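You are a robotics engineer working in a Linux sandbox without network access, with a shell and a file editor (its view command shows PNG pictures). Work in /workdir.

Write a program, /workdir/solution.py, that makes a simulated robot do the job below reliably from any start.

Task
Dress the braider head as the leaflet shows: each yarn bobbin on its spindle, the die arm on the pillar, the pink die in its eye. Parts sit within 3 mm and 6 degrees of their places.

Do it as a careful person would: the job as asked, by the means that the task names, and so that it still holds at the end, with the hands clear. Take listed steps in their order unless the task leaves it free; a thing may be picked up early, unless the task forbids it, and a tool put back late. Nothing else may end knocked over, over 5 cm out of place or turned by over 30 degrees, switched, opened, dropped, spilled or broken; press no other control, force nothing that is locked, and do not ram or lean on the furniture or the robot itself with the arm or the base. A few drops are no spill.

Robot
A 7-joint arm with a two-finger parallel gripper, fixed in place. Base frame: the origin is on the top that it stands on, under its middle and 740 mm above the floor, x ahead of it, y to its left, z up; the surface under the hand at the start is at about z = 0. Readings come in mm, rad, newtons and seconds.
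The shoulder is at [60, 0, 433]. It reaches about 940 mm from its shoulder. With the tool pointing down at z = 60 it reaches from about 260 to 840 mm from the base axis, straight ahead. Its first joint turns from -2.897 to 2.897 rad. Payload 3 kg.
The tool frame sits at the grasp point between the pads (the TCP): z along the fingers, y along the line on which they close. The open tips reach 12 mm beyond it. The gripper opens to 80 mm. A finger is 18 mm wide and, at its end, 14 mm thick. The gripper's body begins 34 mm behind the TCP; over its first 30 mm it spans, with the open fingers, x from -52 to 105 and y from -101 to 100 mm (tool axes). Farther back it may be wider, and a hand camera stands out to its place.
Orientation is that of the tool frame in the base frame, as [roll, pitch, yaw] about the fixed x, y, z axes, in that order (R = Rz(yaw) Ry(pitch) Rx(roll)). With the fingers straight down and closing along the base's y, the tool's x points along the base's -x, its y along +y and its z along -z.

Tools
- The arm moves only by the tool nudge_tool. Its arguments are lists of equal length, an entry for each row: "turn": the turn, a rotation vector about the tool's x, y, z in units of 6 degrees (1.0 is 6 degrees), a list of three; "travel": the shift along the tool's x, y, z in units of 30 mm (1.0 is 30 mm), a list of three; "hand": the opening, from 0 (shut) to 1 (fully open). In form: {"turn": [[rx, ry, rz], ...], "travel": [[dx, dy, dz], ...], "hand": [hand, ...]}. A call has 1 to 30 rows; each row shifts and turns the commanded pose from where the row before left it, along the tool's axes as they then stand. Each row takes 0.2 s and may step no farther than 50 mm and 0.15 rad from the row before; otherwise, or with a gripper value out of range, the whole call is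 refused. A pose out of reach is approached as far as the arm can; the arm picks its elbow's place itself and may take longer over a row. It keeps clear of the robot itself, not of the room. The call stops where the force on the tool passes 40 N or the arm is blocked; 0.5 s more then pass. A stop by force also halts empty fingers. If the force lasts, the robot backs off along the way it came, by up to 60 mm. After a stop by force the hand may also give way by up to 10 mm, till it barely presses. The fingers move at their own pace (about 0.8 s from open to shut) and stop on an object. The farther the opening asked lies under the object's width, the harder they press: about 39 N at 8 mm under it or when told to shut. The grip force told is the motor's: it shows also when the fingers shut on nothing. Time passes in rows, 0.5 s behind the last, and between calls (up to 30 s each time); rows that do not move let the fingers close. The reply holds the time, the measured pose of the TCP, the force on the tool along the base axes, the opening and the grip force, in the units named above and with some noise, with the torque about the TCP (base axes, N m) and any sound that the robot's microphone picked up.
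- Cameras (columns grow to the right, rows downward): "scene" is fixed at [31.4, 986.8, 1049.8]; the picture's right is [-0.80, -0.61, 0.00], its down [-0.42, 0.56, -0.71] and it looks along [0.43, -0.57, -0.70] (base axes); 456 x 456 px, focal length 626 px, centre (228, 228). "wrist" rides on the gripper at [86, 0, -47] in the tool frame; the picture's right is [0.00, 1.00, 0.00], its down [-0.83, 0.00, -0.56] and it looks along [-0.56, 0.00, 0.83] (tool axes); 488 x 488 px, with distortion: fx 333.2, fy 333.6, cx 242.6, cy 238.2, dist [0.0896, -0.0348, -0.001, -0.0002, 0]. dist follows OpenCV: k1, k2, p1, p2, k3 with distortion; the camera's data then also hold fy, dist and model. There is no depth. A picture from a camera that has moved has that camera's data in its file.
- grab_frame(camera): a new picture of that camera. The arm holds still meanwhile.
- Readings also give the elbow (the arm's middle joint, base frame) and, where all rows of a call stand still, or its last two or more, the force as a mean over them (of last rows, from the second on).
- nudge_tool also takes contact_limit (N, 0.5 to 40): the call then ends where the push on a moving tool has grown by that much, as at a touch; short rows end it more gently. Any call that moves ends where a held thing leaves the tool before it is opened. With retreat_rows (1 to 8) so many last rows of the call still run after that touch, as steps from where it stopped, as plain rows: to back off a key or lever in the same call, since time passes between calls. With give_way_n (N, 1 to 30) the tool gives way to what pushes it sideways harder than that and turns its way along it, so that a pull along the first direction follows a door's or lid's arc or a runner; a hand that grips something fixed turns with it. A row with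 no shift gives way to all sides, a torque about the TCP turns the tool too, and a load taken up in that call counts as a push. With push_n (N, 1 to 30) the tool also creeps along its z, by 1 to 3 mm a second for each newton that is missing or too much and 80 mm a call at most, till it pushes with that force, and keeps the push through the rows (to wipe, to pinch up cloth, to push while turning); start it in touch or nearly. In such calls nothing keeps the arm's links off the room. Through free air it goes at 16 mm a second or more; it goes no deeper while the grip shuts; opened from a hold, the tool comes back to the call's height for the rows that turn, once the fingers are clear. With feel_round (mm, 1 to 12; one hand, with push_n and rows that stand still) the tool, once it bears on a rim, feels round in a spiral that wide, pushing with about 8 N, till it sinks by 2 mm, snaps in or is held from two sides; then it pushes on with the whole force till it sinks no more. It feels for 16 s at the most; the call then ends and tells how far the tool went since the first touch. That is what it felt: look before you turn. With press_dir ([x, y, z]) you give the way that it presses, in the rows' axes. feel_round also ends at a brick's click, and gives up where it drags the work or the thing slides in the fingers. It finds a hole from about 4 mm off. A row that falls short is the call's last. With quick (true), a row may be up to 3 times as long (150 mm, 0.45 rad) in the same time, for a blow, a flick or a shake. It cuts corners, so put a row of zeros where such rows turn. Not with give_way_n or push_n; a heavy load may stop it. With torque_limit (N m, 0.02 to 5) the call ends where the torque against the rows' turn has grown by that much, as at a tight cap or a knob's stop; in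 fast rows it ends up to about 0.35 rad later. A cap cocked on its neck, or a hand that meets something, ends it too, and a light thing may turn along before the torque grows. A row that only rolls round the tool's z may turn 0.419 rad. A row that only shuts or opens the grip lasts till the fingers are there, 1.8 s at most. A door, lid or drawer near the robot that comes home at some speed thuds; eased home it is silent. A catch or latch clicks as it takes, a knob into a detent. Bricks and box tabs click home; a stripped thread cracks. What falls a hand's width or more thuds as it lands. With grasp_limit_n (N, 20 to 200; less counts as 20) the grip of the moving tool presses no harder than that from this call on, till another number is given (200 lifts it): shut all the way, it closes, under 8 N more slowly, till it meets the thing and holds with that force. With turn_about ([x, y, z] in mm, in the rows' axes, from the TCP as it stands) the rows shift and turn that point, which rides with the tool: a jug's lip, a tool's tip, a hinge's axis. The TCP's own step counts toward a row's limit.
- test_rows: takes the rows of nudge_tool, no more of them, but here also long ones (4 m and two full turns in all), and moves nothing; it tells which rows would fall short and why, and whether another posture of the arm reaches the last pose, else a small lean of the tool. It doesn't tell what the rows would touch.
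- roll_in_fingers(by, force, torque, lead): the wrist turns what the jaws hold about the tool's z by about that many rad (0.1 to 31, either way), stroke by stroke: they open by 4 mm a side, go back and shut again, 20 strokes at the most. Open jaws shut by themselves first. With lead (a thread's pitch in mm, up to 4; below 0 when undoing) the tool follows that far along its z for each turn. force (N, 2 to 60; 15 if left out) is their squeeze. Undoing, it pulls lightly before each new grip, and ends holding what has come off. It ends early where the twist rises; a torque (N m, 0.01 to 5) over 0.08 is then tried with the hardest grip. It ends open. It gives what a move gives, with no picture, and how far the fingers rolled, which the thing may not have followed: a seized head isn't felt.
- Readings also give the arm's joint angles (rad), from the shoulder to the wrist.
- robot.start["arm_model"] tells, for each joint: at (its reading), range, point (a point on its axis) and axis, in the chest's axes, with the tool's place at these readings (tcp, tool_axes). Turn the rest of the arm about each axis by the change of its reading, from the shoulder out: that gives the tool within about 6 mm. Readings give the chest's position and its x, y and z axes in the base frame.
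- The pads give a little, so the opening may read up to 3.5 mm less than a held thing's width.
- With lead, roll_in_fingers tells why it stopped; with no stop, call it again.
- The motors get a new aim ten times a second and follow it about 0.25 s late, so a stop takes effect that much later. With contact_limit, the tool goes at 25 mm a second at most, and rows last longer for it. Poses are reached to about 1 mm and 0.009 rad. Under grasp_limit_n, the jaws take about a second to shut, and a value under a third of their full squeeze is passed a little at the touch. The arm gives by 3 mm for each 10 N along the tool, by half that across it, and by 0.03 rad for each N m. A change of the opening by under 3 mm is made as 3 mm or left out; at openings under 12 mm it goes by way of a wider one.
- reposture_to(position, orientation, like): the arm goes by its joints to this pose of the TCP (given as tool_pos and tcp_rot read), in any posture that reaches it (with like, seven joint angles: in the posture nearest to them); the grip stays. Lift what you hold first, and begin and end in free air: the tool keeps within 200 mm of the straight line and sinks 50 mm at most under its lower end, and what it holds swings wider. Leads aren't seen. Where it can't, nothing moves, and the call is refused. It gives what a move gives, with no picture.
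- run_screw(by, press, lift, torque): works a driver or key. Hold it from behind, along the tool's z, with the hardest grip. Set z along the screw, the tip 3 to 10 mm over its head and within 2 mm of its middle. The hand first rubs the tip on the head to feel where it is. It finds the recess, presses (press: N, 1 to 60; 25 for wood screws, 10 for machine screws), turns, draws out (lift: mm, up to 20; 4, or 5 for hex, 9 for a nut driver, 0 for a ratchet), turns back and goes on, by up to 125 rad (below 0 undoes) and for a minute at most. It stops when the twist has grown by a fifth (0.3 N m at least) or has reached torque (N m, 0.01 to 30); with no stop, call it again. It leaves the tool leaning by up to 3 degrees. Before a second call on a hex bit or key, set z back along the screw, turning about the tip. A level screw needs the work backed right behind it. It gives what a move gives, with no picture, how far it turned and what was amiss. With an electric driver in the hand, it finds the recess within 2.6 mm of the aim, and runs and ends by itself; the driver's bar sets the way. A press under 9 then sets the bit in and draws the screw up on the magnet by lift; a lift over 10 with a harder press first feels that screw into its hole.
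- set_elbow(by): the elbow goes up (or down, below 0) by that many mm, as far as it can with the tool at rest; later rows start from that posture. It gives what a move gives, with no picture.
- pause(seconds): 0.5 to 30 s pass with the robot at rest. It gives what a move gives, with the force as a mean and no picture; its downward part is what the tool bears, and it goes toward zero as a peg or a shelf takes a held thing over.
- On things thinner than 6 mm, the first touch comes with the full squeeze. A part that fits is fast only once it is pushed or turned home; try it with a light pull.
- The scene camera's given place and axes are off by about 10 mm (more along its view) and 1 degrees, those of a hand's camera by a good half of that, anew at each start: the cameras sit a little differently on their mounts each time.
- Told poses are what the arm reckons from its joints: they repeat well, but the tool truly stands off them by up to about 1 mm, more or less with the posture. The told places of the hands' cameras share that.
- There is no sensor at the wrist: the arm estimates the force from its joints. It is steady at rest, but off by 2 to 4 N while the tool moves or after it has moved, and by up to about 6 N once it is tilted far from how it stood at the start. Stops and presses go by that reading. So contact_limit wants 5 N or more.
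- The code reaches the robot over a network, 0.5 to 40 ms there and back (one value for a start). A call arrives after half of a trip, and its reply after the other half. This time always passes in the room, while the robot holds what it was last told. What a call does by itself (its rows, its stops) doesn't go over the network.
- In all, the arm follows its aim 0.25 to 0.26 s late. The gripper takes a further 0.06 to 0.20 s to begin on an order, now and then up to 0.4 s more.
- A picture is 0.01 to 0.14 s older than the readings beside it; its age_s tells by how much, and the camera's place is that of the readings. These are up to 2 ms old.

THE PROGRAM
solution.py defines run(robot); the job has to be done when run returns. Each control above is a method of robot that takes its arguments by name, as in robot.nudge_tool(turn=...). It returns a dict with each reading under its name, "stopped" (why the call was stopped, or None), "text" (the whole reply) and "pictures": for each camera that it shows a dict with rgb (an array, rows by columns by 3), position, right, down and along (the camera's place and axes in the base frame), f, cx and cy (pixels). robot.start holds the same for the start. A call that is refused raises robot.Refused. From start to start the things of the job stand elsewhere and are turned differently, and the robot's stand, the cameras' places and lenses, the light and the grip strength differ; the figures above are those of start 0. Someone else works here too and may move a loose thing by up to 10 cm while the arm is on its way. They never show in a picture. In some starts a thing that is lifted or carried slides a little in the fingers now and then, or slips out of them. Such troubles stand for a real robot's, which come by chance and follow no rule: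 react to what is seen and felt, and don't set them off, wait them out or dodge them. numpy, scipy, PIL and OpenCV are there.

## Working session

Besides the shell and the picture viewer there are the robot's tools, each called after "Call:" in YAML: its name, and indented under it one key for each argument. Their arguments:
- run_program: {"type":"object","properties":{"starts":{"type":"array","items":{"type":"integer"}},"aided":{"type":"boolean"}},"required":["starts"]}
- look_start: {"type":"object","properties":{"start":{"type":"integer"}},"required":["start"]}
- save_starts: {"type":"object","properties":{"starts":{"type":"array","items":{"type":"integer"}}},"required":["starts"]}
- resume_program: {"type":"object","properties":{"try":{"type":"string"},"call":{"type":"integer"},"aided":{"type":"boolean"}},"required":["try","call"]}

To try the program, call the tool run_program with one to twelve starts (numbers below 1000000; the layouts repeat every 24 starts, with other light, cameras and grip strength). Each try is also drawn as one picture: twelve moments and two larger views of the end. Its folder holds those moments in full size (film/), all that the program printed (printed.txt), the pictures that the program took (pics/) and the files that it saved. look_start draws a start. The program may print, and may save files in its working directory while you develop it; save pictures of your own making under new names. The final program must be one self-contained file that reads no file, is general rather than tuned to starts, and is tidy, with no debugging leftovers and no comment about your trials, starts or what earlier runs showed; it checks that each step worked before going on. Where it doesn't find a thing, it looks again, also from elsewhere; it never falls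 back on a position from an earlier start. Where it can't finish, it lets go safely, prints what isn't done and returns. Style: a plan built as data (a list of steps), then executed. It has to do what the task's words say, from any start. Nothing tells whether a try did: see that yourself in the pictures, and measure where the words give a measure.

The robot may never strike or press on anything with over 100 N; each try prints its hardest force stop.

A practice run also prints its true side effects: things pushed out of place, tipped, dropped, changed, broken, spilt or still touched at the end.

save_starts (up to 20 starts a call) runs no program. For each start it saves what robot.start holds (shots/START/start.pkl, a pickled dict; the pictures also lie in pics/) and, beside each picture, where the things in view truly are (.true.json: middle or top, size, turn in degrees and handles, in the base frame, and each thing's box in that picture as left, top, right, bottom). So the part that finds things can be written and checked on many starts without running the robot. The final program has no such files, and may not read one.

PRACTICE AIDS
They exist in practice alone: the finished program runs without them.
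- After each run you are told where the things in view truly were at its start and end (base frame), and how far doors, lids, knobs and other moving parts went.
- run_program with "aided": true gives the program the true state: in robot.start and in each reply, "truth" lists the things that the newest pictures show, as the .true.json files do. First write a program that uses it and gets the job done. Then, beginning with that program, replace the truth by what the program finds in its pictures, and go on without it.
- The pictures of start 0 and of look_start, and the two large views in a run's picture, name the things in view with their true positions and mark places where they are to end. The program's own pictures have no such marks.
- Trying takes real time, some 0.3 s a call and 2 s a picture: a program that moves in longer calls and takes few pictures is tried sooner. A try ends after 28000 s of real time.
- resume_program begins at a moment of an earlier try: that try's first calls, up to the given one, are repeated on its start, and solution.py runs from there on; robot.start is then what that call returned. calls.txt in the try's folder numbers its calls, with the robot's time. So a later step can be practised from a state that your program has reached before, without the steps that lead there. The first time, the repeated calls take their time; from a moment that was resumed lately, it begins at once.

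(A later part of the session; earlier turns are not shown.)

View /tmp/m.png

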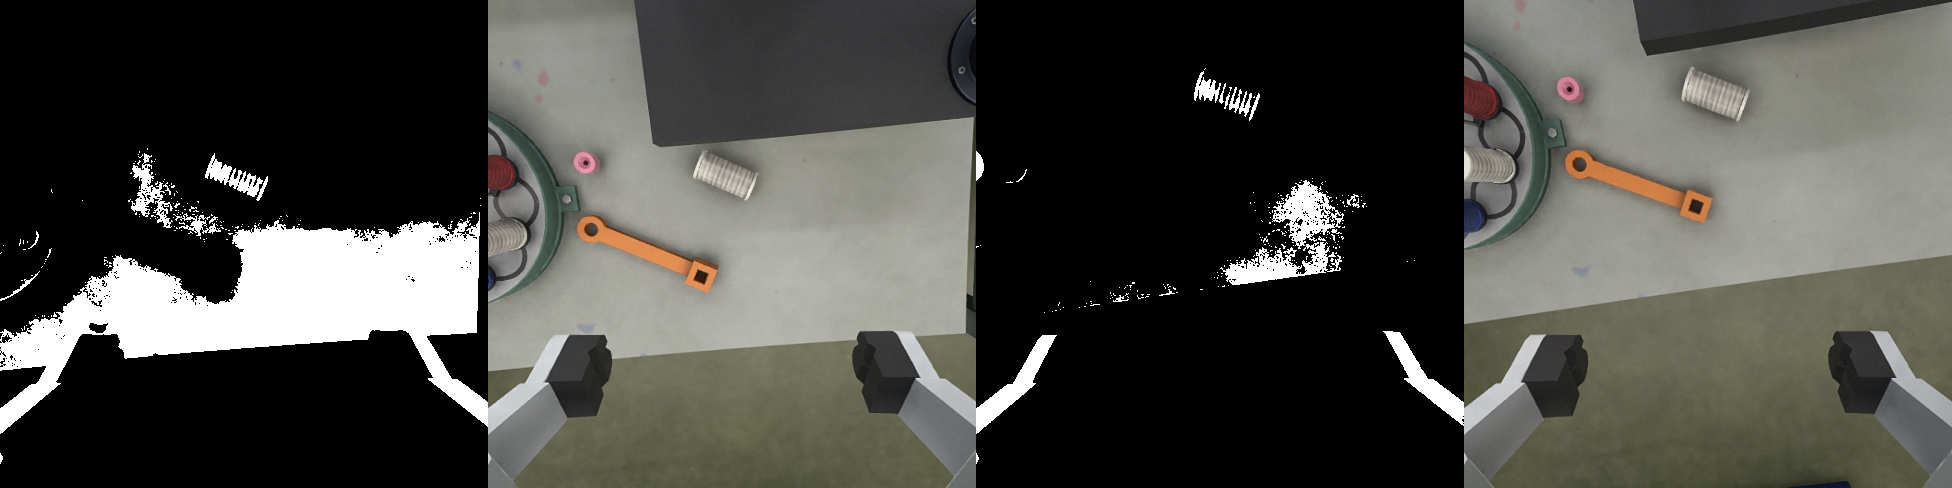

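```bash
cd /workdir; ls; wc -l src/*; cat src/10_geometry* src/20_models*
```

```text
__pycache__
dev
pics
runs
shots
solution.py
src
start0
  194 src/10_geometry.py
   94 src/20_models.py
  383 src/30_vision.py
  165 src/40_robot.py
  184 src/50_planning.py
  486 src/60_job.py
 1506 total
"""Dress the braider head: eight yarn bobbins, the die arm and the die.

Lengths are in mm and angles in rad; a pose is a 4 x 4 matrix in the base frame.
PLAN lists the leaflet's steps, and run() carries them out.
"""
from collections import namedtuple
from contextlib import suppress
from itertools import permutations, product

import cv2
import numpy as np
from numpy.linalg import inv, norm
from scipy import ndimage
from scipy.spatial.transform import Rotation

# ---------------------------------------------------------------- the plan

# A step puts a part at a place, once the places that it needs are filled.
Step = namedtuple("Step", "part place needs", defaults=[()])

# Spindles are counted clockwise from the pillar, seen from above.
PLAN = [
    Step("red bobbin", "spindle 2"),
    Step("red bobbin", "spindle 6"),
    Step("blue bobbin", "spindle 4"),
    Step("blue bobbin", "spindle 8"),
    Step("white bobbin", "spindle 1"),
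    Step("white bobbin", "spindle 3"),
    Step("white bobbin", "spindle 5"),
    Step("white bobbin", "spindle 7"),
    Step("die arm", "pillar", needs=tuple(f"spindle {number}" for number in range(1, 9))),
    Step("die", "eye", needs=("pillar",)),
]


class Setback(Exception):
    """Something did not go as it should; the step may be tried again."""


# ---------------------------------------------------------------- geometry

UP = np.array([0.0, 0.0, 1.0])


def frame(position=(0, 0, 0), turn=(0, 0, 0)):
    """The pose with this position and rotation vector."""
    pose = np.eye(4)
    pose[:3, :3] = Rotation.from_rotvec(turn).as_matrix()
    pose[:3, 3] = position
    return pose


def turn_of(pose):
    return Rotation.from_matrix(pose[:3, :3]).as_rotvec()


def mapped(pose, points):
    return np.asarray(points, float) @ pose[:3, :3].T + pose[:3, 3]


def shifted(pose, by):
    return frame(by) @ pose


def unit(vectors):
    return vectors / np.maximum(norm(vectors, axis=-1, keepdims=True), 1e-9)


def radial(angles):
    return np.stack([np.cos(angles), np.sin(angles), np.zeros_like(angles)], -1)


def bearing(vector):
    return np.arctan2(vector[..., 1], vector[..., 0])


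def wrapped(angle, middle=0.0):
    return (angle - middle + np.pi) % (2 * np.pi) - np.pi + middle


def spaced(low, high, gap):
    return np.linspace(low, high, max(2, int(np.ceil(abs(high - low) / gap)) + 1))


def hand_pose(position, yaw, tilt=0.0):
    """Fingers down and camera looking toward yaw; tilt swings the fingers that way too."""
    return frame(position, yaw * UP) @ frame(turn=(0, np.pi - tilt, 0))


def yaw_of(hand):
    return bearing(hand[:3, 1]) - np.pi / 2


def tilt_of(hand):
    return np.arctan2(-hand[2, 0], -hand[2, 2])


def between(start, end, share):
    """The pose that share of the straight way from start to end."""
    pose = start @ frame(turn=share * turn_of(inv(start) @ end))
    pose[:3, 3] = (1 - share) * start[:3, 3] + share * end[:3, 3]
    return pose


def milestones(path):
    """How far along the path each pose lies; a turn counts as a shift at arm's length."""
    return np.cumsum([0] + [max(norm((after - before)[:3, 3]), 330 * norm(turn_of(inv(before) @ after)), 1e-6)
                            for before, after in zip(path, path[1:])])


def resampled(path, distances):
    """The poses at these distances along the path."""
    at = np.interp(distances, milestones(path), np.arange(len(path)))
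    legs = np.minimum(at.astype(int), len(path) - 2)
    return [between(path[leg], path[leg + 1], share) for leg, share in zip(legs, at - legs)]


class Solid(namedtuple("Solid", "pose half round")):
    """A box, or a cylinder about its own z, with half its size along each axis."""

    def moved(self, pose):
        return self._replace(pose=pose @ self.pose)

    def rims(self, gap):
        """Points along its sharp edges, with the normals of the two faces that meet there."""
        found = []
        if self.round:
            out = radial(spaced(0, 2 * np.pi, min(gap / self.half[0], 0.4))[1:])
            for end in (UP, -UP):
                found.append(((out + end) * self.half, np.tile(end, (len(out), 1)), out))
        else:
            for axis, one, two in product(range(3), (1, -1), (1, -1)):
                along, first, second = np.roll(np.eye(3), axis, 1) * [[1], [one], [two]]
                share = spaced(-1, 1, gap / self.half[axis])[:, None]
                found.append(((share * along + first + second) * self.half,
                              np.tile(first, (len(share), 1)), np.tile(second, (len(share), 1))))
        points, first, second = map(np.vstack, zip(*found))
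        return mapped(self.pose, points), first @ self.pose[:3, :3].T, second @ self.pose[:3, :3].T

    def skin(self, gap):
        """Points all over its surface."""
        grid = np.array(list(product(*[spaced(-1, 1, gap / half) for half in self.half])))
        grid = grid[abs(grid).max(1) > 0.999]
        if self.round:
            grid[:, :2] = unit(grid[:, :2]) * abs(grid[:, :2]).max(1, keepdims=True)
        return mapped(self.pose, grid * self.half)

    def edges(self, eye, gap):
        """Its edges as seen from the eye: points, tangents and the way toward the darker side."""
        points, first, second = self.rims(gap)
        faces_first = ((eye - points) * first).sum(1) > 0
        faces_second = ((eye - points) * second).sum(1) > 0
        outline = faces_first != faces_second
        lit = (first - second)[:, 2:]
        crease = faces_first & faces_second & (abs(lit[:, 0]) > 0.5)
        outward = np.where(outline[:, None], first + second, (second - first) * np.sign(lit))
        keep = outline | crease
        found = [(points[keep], np.cross(first, second)[keep], outward[keep])]
        local = mapped(inv(self.pose), eye)
        if self.round and norm(local[:2]) > self.half[0]:
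            along = spaced(-self.half[2], self.half[2], gap)[1:-1, None] * UP
            for side in (1, -1):
                out = radial(bearing(local) + side * np.arccos(self.half[0] / norm(local[:2])))
                found.append((mapped(self.pose, out * self.half[0] + along),
                              np.tile(self.pose[:3, 2], (len(along), 1)),
                              np.tile(self.pose[:3, :3] @ out, (len(along), 1))))
        return [np.vstack(column) for column in zip(*found)]

    def hides(self, eye, points, margin=0.0):
        """Whether it lies between the eye and each of the points."""
        back = inv(self.pose)
        start = mapped(back, eye)
        ray = mapped(back, points) - start + 1e-9
        half = self.half + margin
        one, two = (-half - start) / ray, (half - start) / ray
        near, far = np.minimum(one, two).max(1), np.maximum(one, two).min(1)
        if self.round:
            a, b = (ray[:, :2] ** 2).sum(1), ray[:, :2] @ start[:2]
            root = np.sqrt(np.maximum(b * b - a * (start[:2] @ start[:2] - half[0] ** 2), 0))
            near, far = np.maximum(near, (-b - root) / a), np.minimum(far, (-b + root) / a)
        return (near < far) & (near < 1) & (far > 0)


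def box(x, y, z):
    spans = np.array([sorted(x), sorted(y), sorted(z)], float)
    return Solid(frame(spans.mean(1)), (spans[:, 1] - spans[:, 0]) / 2, False)


def cylinder(radius, low, high, at=(0, 0)):
    return Solid(frame((at[0], at[1], (low + high) / 2)), np.array([radius, radius, (high - low) / 2]), True)


def moved(solids, pose):
    return [solid.moved(pose) for solid in solids]


# ---------------------------------------------------------------- what things look like

# The head's frame: origin on the bench under its middle, x toward the pillar.
RING, PLATE_TOP, CARRIER_TOP, SPINDLE_TOP = 88.0, 36.5, 46.0, 124.0
PILLAR, COLLAR_TOP, PEG_TOP = 148.0, 136.0, 166.0
SPINDLE_ANGLES = -np.pi / 8 - np.arange(8) * np.pi / 4
SPINDLES = RING * radial(SPINDLE_ANGLES)
CARRIERS = [cylinder(19, PLATE_TOP, CARRIER_TOP, at) for at in SPINDLES]
HEAD = CARRIERS + [
    cylinder(120, 0, PLATE_TOP - 0.5),
    box((-16, 16), (-141, 141), (0, 13)),
    box((100, 176), (-38, 38), (0, 14)),
    cylinder(16, 0, COLLAR_TOP, (PILLAR, 0)),
    box((PILLAR - 7, PILLAR + 7), (-7, 7), (COLLAR_TOP, PEG_TOP)),
    *[cylinder(4, CARRIER_TOP, SPINDLE_TOP, at) for at in SPINDLES],
    *[cylinder(4.5, CARRIER_TOP, 93, at) for at in SPINDLES - 25 * radial(SPINDLE_ANGLES + 0.7)],
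]

# The leaflet's frame: origin at the middle of its lower edge, x to its right, y behind it.
SHEET = frame(turn=(np.radians(62), 0, 0))
LEAFLET = [box((-216, 216), (back - 14, 200), (0, 1.88 * back + 4)) for back in range(10, 141, 10)]

# The wall behind the bench, in the head's frame, and the robot's stand with its foot and post.
WALL = [box((485, 520), (-1000, 1000), (0, 1000))]
STAND = [box((-230, 148), (-135, 218), (0, 102)), cylinder(75, 0, 520, (50, 0)), cylinder(40, 0, 1000, (-150, 175))]

HAND = [
    box((-21, 21), (-102, 102), (-110, -33)),
    box((-53, -20), (-18, 18), (-82, -43)),
    box((75, 111), (-16, 16), (-80, -44)),
    box((20, 85), (-14, 14), (-100, -66)),
    cylinder(46, -200, -110),
    box((-25, 25), (-89, 0), (-151, -112)),
]


def fingers(opening):
    """Both fingers in the tool frame."""
    return [box((-10, 10), (side * opening / 2, side * (opening / 2 + thickness)), span)
            for side in (1, -1) for thickness, span in ((14.5, (-8, 12)), (21, (-20, -8)), (27, (-34, -20)))]


# A part's frame has its origin at the middle of its foot (for the arm: under the socket, x to the eye).
# A grip: where the TCP goes, the way the jaws close, the width between the pads, the height in the part
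# that the fingertips must stay over, and whether it holds well enough to seat the part.
Grip = namedtuple("Grip", "point closing width floor seats")
ACROSS, ANYHOW = "any way across the part's z", "any way at all"

# A kind's rests are the turns from upright at which it stays put; its tint is a colour mix in which it stands out.
Kind = namedtuple("Kind", "name solids holes grips rests tint")
UPRIGHT, LEANING, LYING, TIPPED, INVERTED = (0, 0, 0), (0, 1.27, 0), (0, np.pi / 2, 0), (0, 2.05, 0), (np.pi, 0, 0)

BOBBIN_TINTS = {"red bobbin": (1, -1, 0), "blue bobbin": (-1, 0, 1), "white bobbin": (0.33, 0.33, 0.33)}
KINDS = {name: Kind(
    name,
    solids=[cylinder(16.7, 2, 68), cylinder(18, 0.3, 3), cylinder(18, 67, 70)],
    holes=[cylinder(4.8, 0, 69)],
    grips=[Grip((0, 0, 56), ACROSS, 35, 0, True), Grip((0, 0, 35), (0, 0, 1), 70, 0, False)],
    rests=[UPRIGHT, LYING],
    tint=tint) for name, tint in BOBBIN_TINTS.items()}
KINDS["die arm"] = Kind(
    "die arm",
    solids=[box((-16, 16), (-16, 16), (0, 24)), box((15, 136), (-10, 10), (0, 12)), cylinder(17, 0, 12, (PILLAR, 0))],
    holes=[box((-7.6, 7.6), (-7.6, 7.6), (0, 24)), cylinder(8.4, 0, 12, (PILLAR, 0))],
    grips=[Grip((0, 0, 12), (0, 1, 0), 32, 0, True), Grip((0, 0, 27.5), (1, 0, 0), 32, 12, True),
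           *[Grip((along, 0, 6), (0, 1, 0), 20, 0, False) for along in (35, 60, 85, 115)]],
    rests=[UPRIGHT, (np.pi / 2, 0, 0), (-np.pi / 2, 0, 0), (3.139, 0, -0.127)],
    tint=(0.4, 1, -1.4))
KINDS["die"] = Kind(
    "die",
    solids=[cylinder(12, 14, 28), cylinder(7.7, 0, 15)],
    holes=[],
    grips=[Grip((0, 0, 24), ACROSS, 24, 14, True), Grip((0, 0, 32), ACROSS, 24, 18, True),
           Grip((0, 0, 0), ACROSS, 15, 0, False), Grip((0, 0, 16), ANYHOW, 31, 0, False)],
    rests=[UPRIGHT, LEANING, LYING, INVERTED],
    tint=(0.9, -2, 1.1))


class Part:
    """A loose thing of the job, and where it is believed to be."""

    def __init__(self, kind, pose):
        self.kind, self.pose = kind, pose
        self.place = None

    @property
    def solids(self):
        return moved(self.kind.solids, self.pose)

    @property
    def middle(self):
        return np.mean([solid.pose[:3, 3] for solid in self.solids], 0)
```

```bash
cd /workdir; cat src/30_vision*
```

```text
# ---------------------------------------------------------------- pictures

class View:
    """One picture, with the poses of the camera and (for the wrist camera) of the tool."""

    def __init__(self, picture, camera, tool=None, opening=80.0, grey=(128, 128, 128)):
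        self.raw = np.asarray(picture["rgb"], np.float32)
        self.focal = np.array([picture["f"], picture.get("fy", picture["f"])])
        self.centre = np.array([picture["cx"], picture["cy"]])
        self.lens = picture.get("dist", np.zeros(5))
        self.camera, self.tool = camera, tool
        self.fingers = [] if tool is None else moved(fingers(opening), tool)
        self.rgb = self.raw / np.float32(grey)

    @property
    def eye(self):
        return self.camera[:3, 3]

    def project(self, points, camera=None):
        """Pixels of points; those behind the camera or far aside land outside the picture."""
        local = mapped(inv(self.camera if camera is None else camera), points)
        x, y = np.moveaxis(np.clip(local[..., :2] / np.maximum(local[..., 2:], 1e-3), -0.95, 0.95), -1, 0)
        k1, k2, p1, p2, k3 = self.lens
        r2 = x * x + y * y
        gain = 1 + r2 * (k1 + r2 * (k2 + r2 * k3))
        bent = np.stack([x * gain + 2 * p1 * x * y + p2 * (r2 + 2 * x * x),
                         y * gain + 2 * p2 * x * y + p1 * (r2 + 2 * y * y)], -1)
        return bent * self.focal + self.centre

    def tinted(self, tint):
        return self.rgb @ np.float32(tint)

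    def sample(self, image, points):
        """The image's values at a 2-D array of points; NaN outside it."""
        return read_pixels(image, self.project(points))

    def shows(self, points, solids=(), border=4):
        """Which points lie in the picture, hidden by neither the fingers nor the solids."""
        pixels = self.project(points)
        shown = ((pixels > border) & (pixels < np.array(self.raw.shape[1::-1]) - 1 - border)).all(1)
        for finger in self.fingers:
            shown &= ~finger.hides(self.eye, points, 1.0)
        for solid in solids:
            shown &= ~solid.hides(self.eye, points, -0.2)
        return shown


def camera_pose(picture):
    axes = np.column_stack([picture["right"], picture["down"], picture["along"]])
    return frame(picture["position"], Rotation.from_matrix(axes).as_rotvec())


def read_pixels(image, pixels):
    pixels = pixels.astype(np.float32)
    return cv2.remap(image, pixels[..., 0], pixels[..., 1], cv2.INTER_LINEAR, borderValue=(np.nan,) * 3)


def level_grid(middle, reach, cell, height):
    """A square of points at one height, indexed by [x, y]."""
    steps = np.arange(-reach, reach + cell / 2, cell)
    x, y = np.meshgrid(middle[0] + steps, middle[1] + steps, indexing="ij")
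    return np.stack([x, y, np.full_like(x, height)], -1)


Trace = namedtuple("Trace", "pixels normals strength")


def trace(view, image, points, tangents, outward, reach, pattern="fall"):
    """Search up to reach pixels across model edges for a fall, any step or a dark line in the image."""
    pixels = view.project(points)
    normals = unit((view.project(points + 0.3 * tangents) - pixels)[:, ::-1] * [1, -1])
    normals *= np.sign(((view.project(points + 0.3 * outward) - pixels) * normals).sum(1))[:, None]
    offsets = np.arange(-reach - 7, reach + 7.1, 0.5)
    profiles = read_pixels(image, pixels[:, None] + offsets[:, None] * normals[:, None])
    if pattern == "line":
        response = 16 * ndimage.gaussian_filter1d(profiles, 4, order=2, truncate=3.5)
    else:
        response = -4 * ndimage.gaussian_filter1d(profiles, 1.6, order=1)
    response = np.nan_to_num(abs(response) if pattern == "step" else response)[:, 14:-14]
    peak = response.argmax(1)
    inner = np.clip(peak, 1, response.shape[1] - 2)
    before, at, after = (response[np.arange(len(peak)), inner + side] for side in (-1, 0, 1))
    offset = 0.5 * (inner + np.clip((before - after) / np.minimum(2 * (before - 2 * at + after), -1e-9), -1, 1))
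    return Trace(pixels + (offset - reach)[:, None] * normals, normals, np.where(peak == inner, at, 0))


def adjust(misses, values, spread, tolerance):
    """Robust least squares on misses(values) in pixels; spread tells how far from zero each value may be."""
    for _ in range(3):
        miss = misses(values)
        slopes = np.column_stack([(misses(values + step) - miss) * 100 for step in np.diag(spread / 100)])
        weighted = slopes.T / (1 + (miss / tolerance) ** 2) / (1 + tolerance) ** 2
        values = values - spread * np.linalg.solve(weighted @ slopes + np.eye(len(values)),
                                                   weighted @ miss + values / spread)
    return values


# ---------------------------------------------------------------- finding the head

def spot_head(view, middle, reach):
    """The best match for a ring of eight dark carriers on a pale plate: its pose and a score."""
    cell = 2.5
    grid = level_grid(middle, reach + RING, cell, CARRIER_TOP)
    shade = view.sample(np.log(view.raw.mean(2) + 8), grid)
    shade = cv2.GaussianBlur(shade, (0, 0), 6.5 / cell)

    def beside(radius, angle):
        return np.roll(shade, -np.round(radius * radial(angle)[:2] / cell).astype(int), (0, 1))

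    plate = np.median([beside(36, angle) for angle in SPINDLE_ANGLES], 0)
    yaws = np.radians(np.arange(0, 45, 3.0))
    scores = np.array([
        sum(np.nan_to_num(np.clip(np.minimum(plate, beside(RING, angle + np.pi / 8) + 0.2)
                                  - beside(RING, angle), -0.3, 0.9)) for angle in yaw + SPINDLE_ANGLES)
        for yaw in yaws]) + 3 * np.nan_to_num(np.clip(plate - shade, -0.3, 0.9))
    best, i, j = np.unravel_index(scores.argmax(), scores.shape)
    return frame(grid[i, j] * [1, 1, 0], yaws[best] * UP), scores.max()


def track_marks():
    """Points, tangents and normals on the open stretches of the plate's two wavy tracks."""
    angles = (np.arange(8)[:, None] * np.pi / 4 + np.radians(np.linspace(-9, 9, 7))).ravel()
    points, ahead = (np.vstack([(RING + side * 22 * np.cos(4 * at))[:, None] * radial(at) for side in (1, -1)])
                     for at in (angles, angles + 1e-3))
    tangents = unit(ahead - points)
    return points + PLATE_TOP * UP, tangents, np.cross(tangents, UP)


def carrier_marks(eye):
    """Points, tangents and inward normals on the far rims of the carriers."""
    out = np.tile(radial(np.arange(24) * np.pi / 12), (8, 1))
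    points = np.repeat(SPINDLES, 24, 0) + 19 * out + CARRIER_TOP * UP
    far = (unit(points - eye) * out).sum(1) > 0.02
    return points[far], np.cross(out, UP)[far], -out[far]


def fit_head(views, head, mount, head_spread, mount_spread, reaches, others=()):
    """Fit the head's pose and the camera's mount to wrist views; also gives the share of marks that agree."""
    spread = np.r_[head_spread, mount_spread]
    values = np.zeros(len(spread))

    def poses(values):
        return head @ frame(values[:3], values[3] * UP), mount @ frame(values[4:7], values[7:])

    def misses(values):
        pose, camera = poses(values)
        return np.concatenate([((view.project(mapped(pose, marks), view.tool @ camera) - pixels) * normals).sum(1)
                               for view, marks, pixels, normals in found])

    for reach in reaches:
        pose, camera = poses(values)
        found, sought = [], 0
        for view in views:
            view.camera = view.tool @ camera
            for (marks, tangents, normals), pattern, least in (
                    (track_marks(), "line", 0.03), (carrier_marks(mapped(inv(pose), view.eye)), "fall", 0.08)):
                shown = view.shows(mapped(pose, marks), moved(HEAD[8:], pose) + list(others))
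                if shown.any():
                    hit = trace(view, view.rgb.mean(2), mapped(pose, marks[shown]), tangents[shown] @ pose[:3, :3].T,
                                normals[shown] @ pose[:3, :3].T, reach, pattern)
                    good = hit.strength > least
                    found.append((view, marks[shown][good], hit.pixels[good], hit.normals[good]))
                    sought += shown.sum()
        if sum(len(entry[1]) for entry in found) < 20:
            return head, mount, 0.0
        values = adjust(misses, values, spread, max(0.4, reach / 5))
    return (*poses(values), (abs(misses(values)) < 1).sum() / sought)


def plate_colour(views, head):
    ring = mapped(head, 35 * radial(spaced(0, 2 * np.pi, 0.1)) + PLATE_TOP * UP)
    return np.nanmedian(np.concatenate([view.sample(view.raw, ring[None])[0] for view in views]), 0)


def face_pillar(views, head):
    """Turn the head's frame by eighths till its x axis runs over the pillar's green foot."""
    foot = np.array(list(product(range(134, 171, 4), (-30, -26, -22, 22, 26, 30), [10])))
    turned = [head @ frame(turn=eighth * np.pi / 4 * UP) for eighth in range(8)]
    points = np.array([mapped(pose, foot) for pose in turned])
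    colours = [view.sample(view.rgb, points) for view in views]
    green = np.mean([(rgb[..., 1] > 1.2 * rgb[..., 0]) & (rgb[..., 2] > rgb[..., 0]) for rgb in colours], (0, 2))
    return turned[green.argmax()], green.max() - np.sort(green)[-2]


# ---------------------------------------------------------------- finding the leaflet

def spot_leaflet(views, head, side):
    """The pose, on that side of the head, at which a sheet shows four by two framed drawings; and a score."""
    panels = np.array(list(product((-151, -49, 51, 149), (54, 184), [0])), float)
    drawn = np.array(list(product((-14, 0, 14), (-14, 0, 14), [0])))
    bare = np.array([(-46, -36, 0), (46, -36, 0), (-47, 38, 0), (47, 38, 0), (10, 80, 0), (10, -52, 0)])
    marks = mapped(SHEET, panels[:, None] + np.vstack([drawn, bare]))
    shades = [np.log(cv2.GaussianBlur(view.raw.mean(2), (0, 0), 2.5) + 8) for view in views]

    def best_of(xs, ys, yaws):
        places = mapped(head, np.array(list(product(xs, ys, [0]))))
        scores = np.zeros((len(yaws), len(places)))
        for row, yaw in enumerate(yaws):
            points = places[:, None] + mapped(frame(turn=(bearing(head[:3, 0]) + yaw) * UP), marks.reshape(-1, 3))
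            for view, shade in zip(views, shades):
                seen = view.sample(shade, points).reshape(len(places), *marks.shape[:2])
                paper = np.sort(seen[..., len(drawn):], -1)[..., :3].mean(-1)
                scores[row] += np.nan_to_num(np.clip(paper - seen[..., :len(drawn)].mean(-1), -0.3, 0.45)).sum(1)
        row, column = np.unravel_index(scores.argmax(), scores.shape)
        return (*mapped(inv(head), places[column])[:2], yaws[row], scores.max() / len(views))

    x, y, yaw, _ = best_of(range(60, 400, 10), side * np.arange(0, 460, 10), np.radians(np.arange(-130, -49, 4)))
    x, y, yaw, score = best_of(x + np.arange(-15, 16, 3), y + np.arange(-15, 16, 3),
                               yaw + np.radians(np.arange(-5, 6)))
    return head @ frame((x, y, 0), yaw * UP), score


# ---------------------------------------------------------------- finding the parts

# How far a part may be from where it is expected: its shifts and its turns.
ON_BENCH = (5, 5, 0.3, 0.004, 0.004, 0.15)
ON_SEAT = (0.7, 0.7, 3, 0.02, 0.02, 0.03)
PERCHED = (2, 2, 3, 0.1, 0.1, 0.1)


def part_marks(kind, pose, view, others):
    """The edges of a part that a view should show: points, tangents and the way toward the darker side."""
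    solids = moved(kind.solids, pose)
    gap = np.clip(norm(view.eye - pose[:3, 3]) / 70, 2, 4)
    found = [solid.edges(view.eye, gap) for solid in solids]
    for hole in moved(kind.holes, pose):
        points, first, second = hole.rims(gap)
        along = [normal @ hole.pose[:3, 2] for normal in (first, second)]
        end = (along[0] + along[1])[:, None] * hole.pose[:3, 2]
        mouth = (unit(view.eye - points) * end).sum(1) > 0.45
        found.append((points[mouth], np.cross(first, second)[mouth], (end - first - second)[mouth]))
    points, tangents, outward = map(np.vstack, zip(*found))
    shown = view.shows(points, solids + list(others))
    return points[shown], tangents[shown], outward[shown]


def fit_part(kind, pose, views, others, spread, reaches=(10, 5, 3, 2), pivot=None, pattern="fall"):
    """Fit a part's pose to its edges; also gives the share of them that agree.

    The spread is that of its shift along, and its turn about, the axes of the pivot.
    """
    pivot = frame(Part(kind, pose).middle) if pivot is None else pivot
    spread, values = np.array(spread, float), np.zeros(6)
    images = [view.tinted(kind.tint) for view in views]

    def posed(values):
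        return pivot @ frame(values[:3], values[3:]) @ inv(pivot) @ pose

    def misses(values):
        now = posed(values)
        return np.concatenate([((view.project(mapped(now, marks)) - pixels) * normals).sum(1)
                               for view, marks, pixels, normals in found])

    for reach in reaches:
        now = posed(values)
        found, sought = [], 0
        for view, image in zip(views, images):
            points, tangents, outward = part_marks(kind, now, view, others)
            if len(points):
                hit = trace(view, image, points, tangents, outward, reach, pattern)
                good = hit.strength > 0.045
                found.append((view, mapped(inv(now), points[good]), hit.pixels[good], hit.normals[good]))
                sought += len(points)
        if sum(len(entry[1]) for entry in found) < 10:
            return pose, 0.0
        values = adjust(misses, values, spread, max(0.5, reach / 4))
    slack = max(1.3, 200 / norm(views[-1].eye - pivot[:3, 3]))
    return posed(values), (abs(misses(values)) < slack).sum() / sought


def colour_masks(rgb):
    """Where an image has the colour of each kind of part."""
    r, g, b = np.moveaxis(np.nan_to_num(rgb) + 0.02, -1, 0)
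    hue = (b - g) / np.maximum(r - g, 0.01)
    return {"red bobbin": (r > 1.7 * g) & (abs(hue) < 0.16),
            "blue bobbin": (b > 1.35 * g) & (b > 1.5 * r),
            "white bobbin": (g > 1.05) & (r < 1.18 * g) & (abs(b / g - 1) < 0.18),
            "die arm": (r > 1.25 * g) & (g > 1.3 * b),
            "die": (r > 1.25 * g) & (hue > 0.12) & (hue < 0.6) & (r > 0.45)}


def local_mean(image, window):
    return cv2.filter2D(image.astype(np.float32), -1, np.float32(window / window.sum()))


def peaks(score, least, apart):
    """Indices of the local maxima above least, best first."""
    score, found = score.copy(), []
    while score.max() > least and len(found) < 8:
        i, j = np.unravel_index(score.argmax(), score.shape)
        found.append((i, j))
        score[max(i - apart, 0):i + apart, max(j - apart, 0):j + apart] = 0
    return found


def blobs(mask, grid, least, most):
    """The points of each patch of the mask whose area lies between least and most."""
    labels, _ = ndimage.label(ndimage.binary_closing(mask, iterations=2))
    areas = np.bincount(labels.ravel())[1:] * (grid[1, 0, 0] - grid[0, 0, 0]) ** 2
    return [grid[labels == label + 1] for label in np.flatnonzero((areas > least) & (areas < most))]


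def resting(kind, turn, middle, yaw):
    """The pose of a part on the bench: turned from upright, then by yaw, and centred on middle."""
    pose = frame(turn=yaw * UP) @ frame(turn=turn)
    points = np.vstack([solid.rims(4)[0] for solid in moved(kind.solids, pose)])
    flat = mapped(frame(turn=-yaw * UP), points)
    centre = mapped(frame(turn=yaw * UP), (flat.min(0) + flat.max(0)) / 2)
    return shifted(pose, (middle[0] - centre[0], middle[1] - centre[1], -points[:, 2].min()))


def die_stances(middle):
    die = KINDS["die"]
    return [resting(die, turn, middle, yaw) for turn in die.rests for yaw in (SPINDLE_ANGLES if turn[1] else [0])]


def best_fit(kind, poses, view, others, reaches=(10, 5, 3, 2)):
    """The best fit on the bench from any of the poses; in a close call the first one's stance wins."""
    fits = [fit_part(kind, pose, [view], others, ON_BENCH, reaches) for pose in poses]
    return max(fits, key=lambda fit: fit[1] + 0.08 * same_stance(fit[0], poses[0]))


def fit_held(kind, hold, view, reaches):
    """Fit a part between the pads: its pose in the tool frame and the quality. The stubby die shows no tilt."""
    spread = (3, 0.5, 3, 0.01, 0.005 if kind.name == "die" else 0.08, 0.015)
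    pose, quality = fit_part(kind, view.tool @ hold, [view], [], spread, reaches, view.tool, "step")
    return inv(view.tool) @ pose, quality


def slide_between(kind, hold, first, last):
    """How a held part has moved in the tool frame from the first view to the last, and the fits' quality."""
    def better(plain, other):
        return other if other[1] > plain[1] + 0.08 else plain

    then = better(*(fit_held(kind, hold, first, reaches) for reaches in ((5, 4, 3), (12, 6, 4, 3))))
    now = better(*(fit_held(kind, then[0], last, reaches) for reaches in ((4, 3), (24, 12, 6, 4, 3))))
    then = better(fit_held(kind, now[0], first, (4, 3)), then)
    return now[0] @ inv(then[0]), min(now[1], then[1] + 0.08)


def same_stance(one, other):
    return abs(one[2, 2] - other[2, 2]) < 0.1


def spot_parts(view, middle, reach=330):
    """What may be parts, round middle: for each, its kind and the poses that it may have."""
    cell = 1.5
    x, y = np.mgrid[-24:25, -24:25] * cell
    distance = np.hypot(x, y)
    guesses = []

    grid = level_grid(middle, reach, cell, 70)
    rgb = view.sample(view.rgb, grid)
    shade, masks = np.nan_to_num(rgb.sum(2)), colour_masks(rgb)
    flange = (distance > 8) & (distance < 15)
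    bore = 1 - local_mean(shade, distance < 3.5) / (local_mean(shade, flange) + 0.05)
    for name in BOBBIN_TINTS:
        for at in peaks(bore * (local_mean(masks[name], flange) > 0.8), 0.25, 16):
            guesses.append((KINDS[name], [frame(grid[at] * [1, 1, 0])]))

    grid = level_grid(middle, reach, cell, 18)
    masks = colour_masks(view.sample(view.rgb, grid))
    for points in blobs(masks["die arm"], grid, 1500, 7000):
        yaw = bearing(np.linalg.eigh(np.cov(points[:, :2].T))[1][:, 1])
        flat = mapped(frame(turn=-yaw * UP), points)
        centre = mapped(frame(turn=yaw * UP), (flat.min(0) + flat.max(0)) / 2)
        arm = KINDS["die arm"]
        if 170 < np.ptp(flat[:, 0]) < 205:
            guesses.append((arm, [resting(arm, turn, centre, yaw + end) for turn in arm.rests for end in (0, np.pi)]))
    for points in blobs(masks["die"], grid, 250, 1400):
        guesses.append((KINDS["die"], die_stances(points.mean(0))))

    yaws = np.arange(12) * np.pi / 12
    bodies = [(abs(x * np.cos(yaw) + y * np.sin(yaw)) < 33) & (abs(y * np.cos(yaw) - x * np.sin(yaw)) < 14)
              for yaw in yaws]
    for name in BOBBIN_TINTS:
        filled = np.array([local_mean(masks[name], body) for body in bodies])
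        for i, j in peaks(ndimage.gaussian_filter(filled.max(0), 2), 0.6, 20):
            yaw = yaws[filled[:, i, j].argmax()]
            guesses.append((KINDS[name], [resting(KINDS[name], LYING, grid[i, j], yaw)]))
    return guesses
```

```bash
cd /workdir; cat src/40_robot* src/50_planning*
```

```text
# ---------------------------------------------------------------- the robot

class Kinematics:
    """The arm's joints, for choosing poses and postures that it can take."""

    def __init__(self, start):
        model = start["arm_model"]
        chest = frame(start["chest position"], Rotation.from_matrix(np.transpose(start["chest axes"])).as_rotvec())
        self.at, self.limits = np.array(model["at"]), np.array(model["range"]).T
        self.points = mapped(chest, model["point"])
        self.axes = unit(np.array(model["axis"]) @ chest[:3, :3].T)
        self.tool = chest @ frame(model["tcp"], Rotation.from_matrix(np.transpose(model["tool_axes"])).as_rotvec())

    def azimuth(self, poses):
        return bearing(poses[..., :3, 3] - self.points[0])

    def twist(self, poses):
        """Roughly the last joint's angle at these poses."""
        return wrapped(self.azimuth(poses) - bearing(poses[..., :3, 1]) + np.pi / 2, self.limits[:, 6].mean())

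    def forward(self, angles):
        """Tool poses, and a point and the axis of each joint, for rows of joint angles."""
        chain = np.tile(np.eye(4), (len(angles), 1, 1))
        points, axes = [], []
        for point, axis, change in zip(self.points, self.axes, (angles - self.at).T):
            points.append(chain[:, :3, :3] @ point + chain[:, :3, 3])
            axes.append(chain[:, :3, :3] @ axis)
            link = np.tile(np.eye(4), (len(angles), 1, 1))
            link[:, :3, :3] = Rotation.from_rotvec(change[:, None] * axis).as_matrix()
            link[:, :3, 3] = point - link[:, :3, :3] @ point
            chain = chain @ link
        return chain @ self.tool, np.stack(points, 1), np.stack(axes, 1)

    def misses(self, angles, poses):
        """How far the tool is from the poses, how each joint would move it, and the joints' places."""
        tools, points, axes = self.forward(angles)
        turn = Rotation.from_matrix(poses[:, :3, :3] @ tools[:, :3, :3].transpose(0, 2, 1)).as_rotvec()
        return (np.hstack([(poses - tools)[:, :3, 3] / 300, turn]),
                np.concatenate([np.cross(axes, tools[:, None, :3, 3] - points) / 300, axes], 2), points)

    def track(self, angles, path):
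        """The joints' places along a path, which the robot follows from these angles with the least motion."""
        angles, places = np.array([angles]), []
        for pose in resampled(path, spaced(0, milestones(path)[-1], 25)[1:]) + [path[-1]]:
            miss, slopes, points = self.misses(angles, pose[None])
            step = slopes[0] @ np.linalg.solve(slopes[0].T @ slopes[0] + 1e-3 * np.eye(6), miss[0])
            angles = np.clip(angles + step, *self.limits)
            places.append(points[0])
        return np.array(places)

    def solve(self, poses):
        """Joint angles with the elbow straight up, the joints' places, and a strain (infinite out of reach)."""
        poses = np.array(poses)
        angles = np.tile([0, 0.4, 0, 1.8, 0, 1.0, 0], (len(poses), 1))
        angles[:, 0], angles[:, 6] = self.azimuth(poses), self.twist(poses)
        free = [0, 1, 3, 4, 5, 6]
        for _ in range(30):
            miss, slopes, points = self.misses(angles, poses)
            slopes = slopes[:, free]
            step = np.linalg.solve(slopes @ slopes.transpose(0, 2, 1) + 2e-3 * np.eye(6), slopes @ miss[..., None])
            angles[:, free] += step[..., 0] / np.maximum(1, abs(step).max(1) / 0.4)
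            angles = np.clip(angles, self.limits[0] + 0.06, self.limits[1] - 0.06)
        to_limit = np.minimum(angles - self.limits[0], self.limits[1] - angles)
        excess = np.column_stack([0.45 - to_limit, abs(angles[:, 4]) - 0.6, 0.7 - angles[:, 3], -0.6 - angles[:, 1],
                                  0.25 - angles[:, 5]])
        strain = np.maximum(excess, 0) @ ([4] * 7 + [1, 3, 3, 3])
        return angles, points, np.where(norm(miss, axis=1) < 3e-3, strain, np.inf)


class Arm:
    """Moves the tool through poses in the base frame, and keeps track of what it was told."""

    def __init__(self, robot):
        self.robot, self.reading = robot, robot.start
        self.aim, self.readings_since_reset = self.pose, 1
        self.jaws = 1.0

    @property
    def pose(self):
        return frame(self.reading["tool_pos"], Rotation.from_euler("xyz", self.reading["tcp_rot"]).as_rotvec())

    @property
    def opening(self):
        return self.reading["opening"]

    def take(self, reading, aim):
        """Note a move's reply; true unless the move was stopped or fell short."""
        start, self.reading, self.aim = self.aim, reading, aim
        if "row's line" in (reading["stopped"] or ""):
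            way = (aim - start)[:3, 3]
            self.aim = between(start, aim, (self.pose - start)[:3, 3] @ way / max(way @ way, 1e-6))
        elif reading["stopped"] or "out of reach" in reading["text"]:
            self.reset()
        else:
            return True
        return False

    def reset(self):
        self.aim, self.readings_since_reset = self.pose, 1

    def settle(self):
        """Let the tool come to its aim; true if it does. The aim is averaged toward the poses that are read."""
        for _ in range(3):
            miss = inv(self.aim) @ self.pose
            if norm(miss[:3, 3]) < 2.5 and norm(turn_of(miss)) < 0.025:
                self.readings_since_reset = min(self.readings_since_reset + 1, 5)
                self.aim = between(self.aim, self.pose, 1 / self.readings_since_reset)
                return True
            self.reading = self.robot.nudge_tool(**self.rows([self.aim] * 4))
        self.reset()
        return norm(miss[:3, 3]) < 6 and norm(turn_of(miss)) < 0.05

    def rows(self, poses):
        steps = [inv(before) @ after for before, after in zip([self.aim] + poses, poses)]
        return {"turn": [(turn_of(step) / np.radians(6)).tolist() for step in steps],
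                "travel": [(step[:3, 3] / 30).tolist() for step in steps],
                "hand": [self.jaws] * len(steps)}

    def reaches(self, path):
        """Whether the arm can follow the path from its present posture."""
        picked = [path[i] for i in np.unique(np.linspace(0, len(path) - 1, 30).round().astype(int))]
        try:
            return "would fall short" not in self.robot.test_rows(**self.rows(picked))["text"]
        except self.robot.Refused:
            return False

    def follow(self, path, speed=200, **options):
        """Go through the poses, easing in and out, at up to speed mm/s; false if stopped or short."""
        path = [self.aim] + list(path)
        length = milestones(path)[-1]
        pace = np.r_[np.minimum(np.arange(1, 2 + length / (0.2 * speed)) / 2, 1), 0.5]
        poses = resampled(path, np.cumsum(pace) / pace.sum() * length) + [path[-1]]
        for batch in np.array_split(np.arange(len(poses)), -(-len(poses) // 30)):
            batch = [poses[i] for i in batch]
            if not self.take(self.robot.nudge_tool(**self.rows(batch), **options), batch[-1]):
                return False
        return "contact_limit" in options or self.settle()

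    def go(self, path, speed=200, **options):
        if not self.follow(path, speed, **options):
            raise Setback(self.reading["stopped"] or "the arm fell short of its aim")

    def swing(self, pose, angles):
        """Go by the joints to a pose in free air, in the posture nearest to the angles."""
        try:
            reading = self.robot.reposture_to(
                position=pose[:3, 3].tolist(), like=angles.tolist(),
                orientation=Rotation.from_matrix(pose[:3, :3]).as_euler("xyz").tolist())
        except self.robot.Refused:
            return False
        self.readings_since_reset = 1
        return self.take(reading, pose) and self.follow([pose])

    def set_jaws(self, opening):
        self.jaws = float(np.clip(opening / 80, 0, 1))
        self.reading = self.robot.nudge_tool(**self.rows([self.aim]))
        self.reading = self.robot.nudge_tool(**self.rows([self.aim] * 2))

    def feel_in(self, radius, force):
        """Press straight down and feel round for the hole."""
        self.reading = self.robot.nudge_tool(**self.rows([self.aim] * 3), push_n=force, feel_round=radius,
                                             press_dir=(-UP @ self.aim[:3, :3]).tolist())
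        self.reset()


# ---------------------------------------------------------------- planning

HAND_SKIN = np.vstack([solid.skin(7) for solid in HAND])
LIMB_SKIN = 62 * unit(np.array(list(product((-1, 0, 1), (-1, 0, 1), (-1, 0)))))
YAWS = np.arange(24) * np.pi / 12
TILTS = np.radians(np.arange(-48, 49, 8))
PLAY = 11.0  # between each open finger and the part

# A grasp: the part's pose (a bobbin may be taken by either end), the tool's pose and the grip.
Grasp = namedtuple("Grasp", "stance tool grip")
Move = namedtuple("Move", "cost grasp goal")


def hand_skin(*openings):
    return np.vstack([HAND_SKIN] + [finger.skin(5) for opening in openings for finger in fingers(opening)])


def limb_skin(joints):
    """Points round the elbow, forearm and wrist, for rows of the joints' places."""
    spine = np.hstack([joints[:, 2:3], np.linspace(joints[:, 3], joints[:, 5], 8, axis=1),
                       np.linspace(joints[:, 5], joints[:, 6], 3, axis=1)])
    return (spine[:, :, None] + LIMB_SKIN).reshape(len(joints), -1, 3)


def spread_over(poses, points):
    poses = np.array(poses)
    return points @ poses[:, :3, :3].transpose(0, 2, 1) + poses[:, None, :3, 3]


class Relief:
    """How high things stand over each spot of the bench, widened by several margins."""

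    CELL, CORNER, SHAPE, MARGINS = 2.0, np.array([-450.0, -1100.0]), (820, 1100), (4, 8, 12, 20)

    def __init__(self, solids):
        heights = np.zeros(self.SHAPE, np.float32)
        for points in sorted((solid.rims(8)[0] for solid in solids), key=lambda points: points[:, 2].max()):
            outline = cv2.convexHull(np.int32(16 * (points[:, 1::-1] - self.CORNER[::-1]) / self.CELL))
            cv2.fillConvexPoly(heights, outline, float(points[:, 2].max()), shift=4)
        self.levels = [cv2.dilate(heights, cv2.getStructuringElement(cv2.MORPH_ELLIPSE, (margin + 1,) * 2))
                       for margin in self.MARGINS]
        self.gaps = self.CELL * cv2.distanceTransform(np.uint8(heights == 0), cv2.DIST_L2, 5)

    def cells(self, points):
        cells = np.rint((points[..., :2] - self.CORNER) / self.CELL).astype(int)
        return tuple(np.clip(cells[..., axis], 0, size - 1) for axis, size in enumerate(self.SHAPE))

    def under(self, points, level=-1):
        return self.levels[level][self.cells(points)]

    def room(self, points):
        """How far the bare bench reaches round each point."""
        return self.gaps[self.cells(points)]

    def crowding(self, points):
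        """For each set of points, a cost of how near they come to things; infinite if too near."""
        cleared = sum((points[..., 2] > self.under(points, level) + 1).all(-1) for level in range(len(self.levels)))
        return np.array([np.inf, 2.0, 0.8, 0.3, 0.0])[cleared]


def open_width(grip):
    return min(grip.width + 2 * PLAY, 80)


def lowest_tcp(tilt):
    """How high the TCP must be over a surface for the fingertips to clear it."""
    return 12 * np.cos(tilt) + 10 * abs(np.sin(tilt)) + 2.2


def grasps(part):
    """All ways to take a part with the jaws closing level."""
    stances, found = [part.pose], []
    if part.kind.name in BOBBIN_TINTS and part.pose[2, 2] < 0.97:
        stances.append(part.pose @ frame(70 * UP, INVERTED))
    for stance, grip in product(stances, part.kind.grips):
        if grip.closing == ANYHOW or (grip.closing == ACROSS and abs(stance[2, 2]) > 0.97):
            yaws = YAWS
        else:
            closing = unit(np.cross(stance[:3, 2], UP)) if grip.closing == ACROSS else stance[:3, :3] @ grip.closing
            yaws = bearing(closing) + np.array([-np.pi, np.pi]) / 2 if abs(closing[2]) < 0.15 else []
        point = mapped(stance, grip.point)
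        floor = stance[2, 3] + grip.floor if stance[2, 2] > 0.97 else 0
        found += [Grasp(stance, hand_pose((*point[:2], max(point[2], floor + lowest_tcp(tilt))), yaw, tilt), grip)
                  for yaw, tilt in product(yaws, TILTS)]
    return found


def slant(poses):
    return np.arccos(np.clip(-np.array(poses)[..., 2, 2], -1, 1))


class Planner:
    """Chooses grasps and routes that the arm can reach and that keep clear of the solids."""

    def __init__(self, kinematics, solids, head):
        self.kinematics, self.relief, self.head = kinematics, Relief(solids), head

    def costs(self, poses, skin):
        """How awkward each tool pose is; infinite where it can't be taken."""
        poses = np.array(poses)
        _, joints, costs = self.kinematics.solve(poses)
        limbs = limb_skin(joints)
        for i in np.flatnonzero(np.isfinite(costs)):
            costs[i] += self.relief.crowding(np.vstack([mapped(poses[i], skin), limbs[i]]))
        return costs

    def limbs_clear(self, angles, path):
        """Whether the arm's links keep off things while it follows the path from these joint angles."""
        return np.isfinite(self.relief.crowding(limb_skin(self.kinematics.track(angles, path)))[1:]).all()

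    def moves(self, part, goals, seating):
        """Grasps with which the part can be taken and also set at one of the goals, best first."""
        found = []
        for grip in part.kind.grips if goals else []:
            options = [grasp for grasp in grasps(part) if grasp.grip is grip]
            if not options or (seating and not grip.seats):
                continue
            skin, tools = hand_skin(grip.width, open_width(grip)), [grasp.tool for grasp in options]
            pick_costs = self.costs(tools, skin) + 2 * slant(tools) + grip.floor / 12 + 3 * (not grip.seats)
            known = {}
            for i in np.flatnonzero(np.isfinite(pick_costs)):
                hold = inv(tools[i]) @ options[i].stance
                alike = tuple(np.round(hold[:3, 2 if grip.closing == ACROSS else 0:], 1).ravel() + 0.0)
                if alike not in known:
                    releases = np.array(goals) @ inv(hold)
                    known[alike] = releases, self.costs(releases, skin) + 2 * slant(releases)
                releases, place_costs = known[alike]
                twists = self.kinematics.twist(releases) - self.kinematics.twist(tools[i])
                out_of_sight = Part(part.kind, hold).middle[0] < -50
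                costs = pick_costs[i] + place_costs + 0.25 * abs(twists) + 0.7 * out_of_sight
                found += [Move(costs[j] + 0.2 * rank, options[i], releases[j] @ hold)
                          for rank, j in enumerate(np.argsort(costs)[:6]) if np.isfinite(costs[j])]
        return sorted(found, key=lambda move: move.cost)

    def parking(self, part, turn, shun=None):
        """Poses for the part, turned thus from upright, on near, free and handy spots away from shun."""
        spots = mapped(self.head, list(product(range(-120, 181, 30), range(-420, 421, 30), [0]))) * [1, 1, 0]
        poses = [resting(part.kind, turn, (0, 0), yaw) for yaw in YAWS[::2]]
        outlines = spots[:, None, None] + spread_over(poses, np.vstack([s.rims(12)[0] for s in part.kind.solids]))
        to_edge = mapped(inv(self.head), outlines)[..., 0] + 200
        room = np.minimum(self.relief.room(outlines), to_edge).min(2)
        reach = norm(spots[:, :2] - self.kinematics.points[0, :2], axis=1)
        free = (room.max(1) > 30) & (reach > 330) & (reach < 740)
        if shun is not None:
            free &= norm(spots - shun, axis=1) > 175
        costs = norm(spots - part.middle, axis=1) + abs(reach - 500) + 8 * np.maximum(60 - np.median(room, 1), 0)
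        best = [i for i in np.argsort(costs) if free[i]][:25]
        return [shifted(pose, spots[i]) for i in best[::1 + len(best) // 6]
                for pose, gap in zip(poses, room[i]) if gap > 30]

    def way_round(self, start, end):
        """Corners of a short way that keeps off the robot's foot and off the head, where a fall does most harm."""
        ring = mapped(self.head, 160 * radial(np.radians(np.arange(30, 331, 15))))
        ways = [np.array([start, end])] + [
            np.vstack([start, ring[np.linspace(i, j, abs(j - i) + 1).round().astype(int)], end])
            for i, j in product(range(len(ring)), repeat=2)]

        def cost(way):
            spots = np.linspace(way[:-1], way[1:], 16)
            risk = 1 + 4 * (norm(spots[..., :2] - self.head[:2, 3], axis=-1) < 145)
            risk = risk + 6 * (self.relief.under(spots) > SPINDLE_TOP + 5)
            risk = risk + 0.25 * np.maximum(340 - norm(spots[..., :2] - self.kinematics.points[0, :2], axis=-1), 0)
            return risk.mean(0) @ norm(np.diff(way[:, :2], axis=0), axis=1)

        return min(ways, key=cost)

    def route(self, start, end, skin, floor=0.0, way=None):
        """Tool poses from start to end: up, across no higher than things (and the floor) ask, and down."""
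        way = np.array([start[:3, 3], end[:3, 3]]) if way is None else way
        marks = np.r_[0, np.cumsum(norm(np.diff(way[:, :2], axis=0), axis=1) + 1e-6)]
        twists = self.kinematics.twist(np.array([start, end]))
        shares = np.linspace(0, 1, 4 + int(marks[-1] / 12 + abs(twists[1] - twists[0]) / 0.1))
        spots = np.column_stack([np.interp(shares * marks[-1], marks, way[:, axis]) for axis in (0, 1)])
        yaws = np.unwrap(bearing(spots - self.kinematics.points[0, :2])) - np.interp(shares, (0, 1), twists)
        leans = [frame(turn=-yaw_of(pose) * UP) @ frame(turn=turn_of(pose)) for pose in (start, end)]
        poses = [frame((*spot, 0), yaw * UP) @ between(*leans, share) for spot, yaw, share in zip(spots, yaws, shares)]
        points = spread_over(poses, skin)
        needed = (np.maximum(self.relief.under(points), floor) + 12 - points[..., 2]).max(1)
        needed = ndimage.maximum_filter1d(needed, 3)
        heights = np.minimum(np.maximum.accumulate(needed), np.maximum.accumulate(needed[::-1])[::-1])
        heights = np.maximum(heights, np.linspace(start[2, 3], min(start[2, 3], end[2, 3]), len(poses)))
        return [shifted(pose, height * UP) for pose, height in zip(poses, heights)] + [end]
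```

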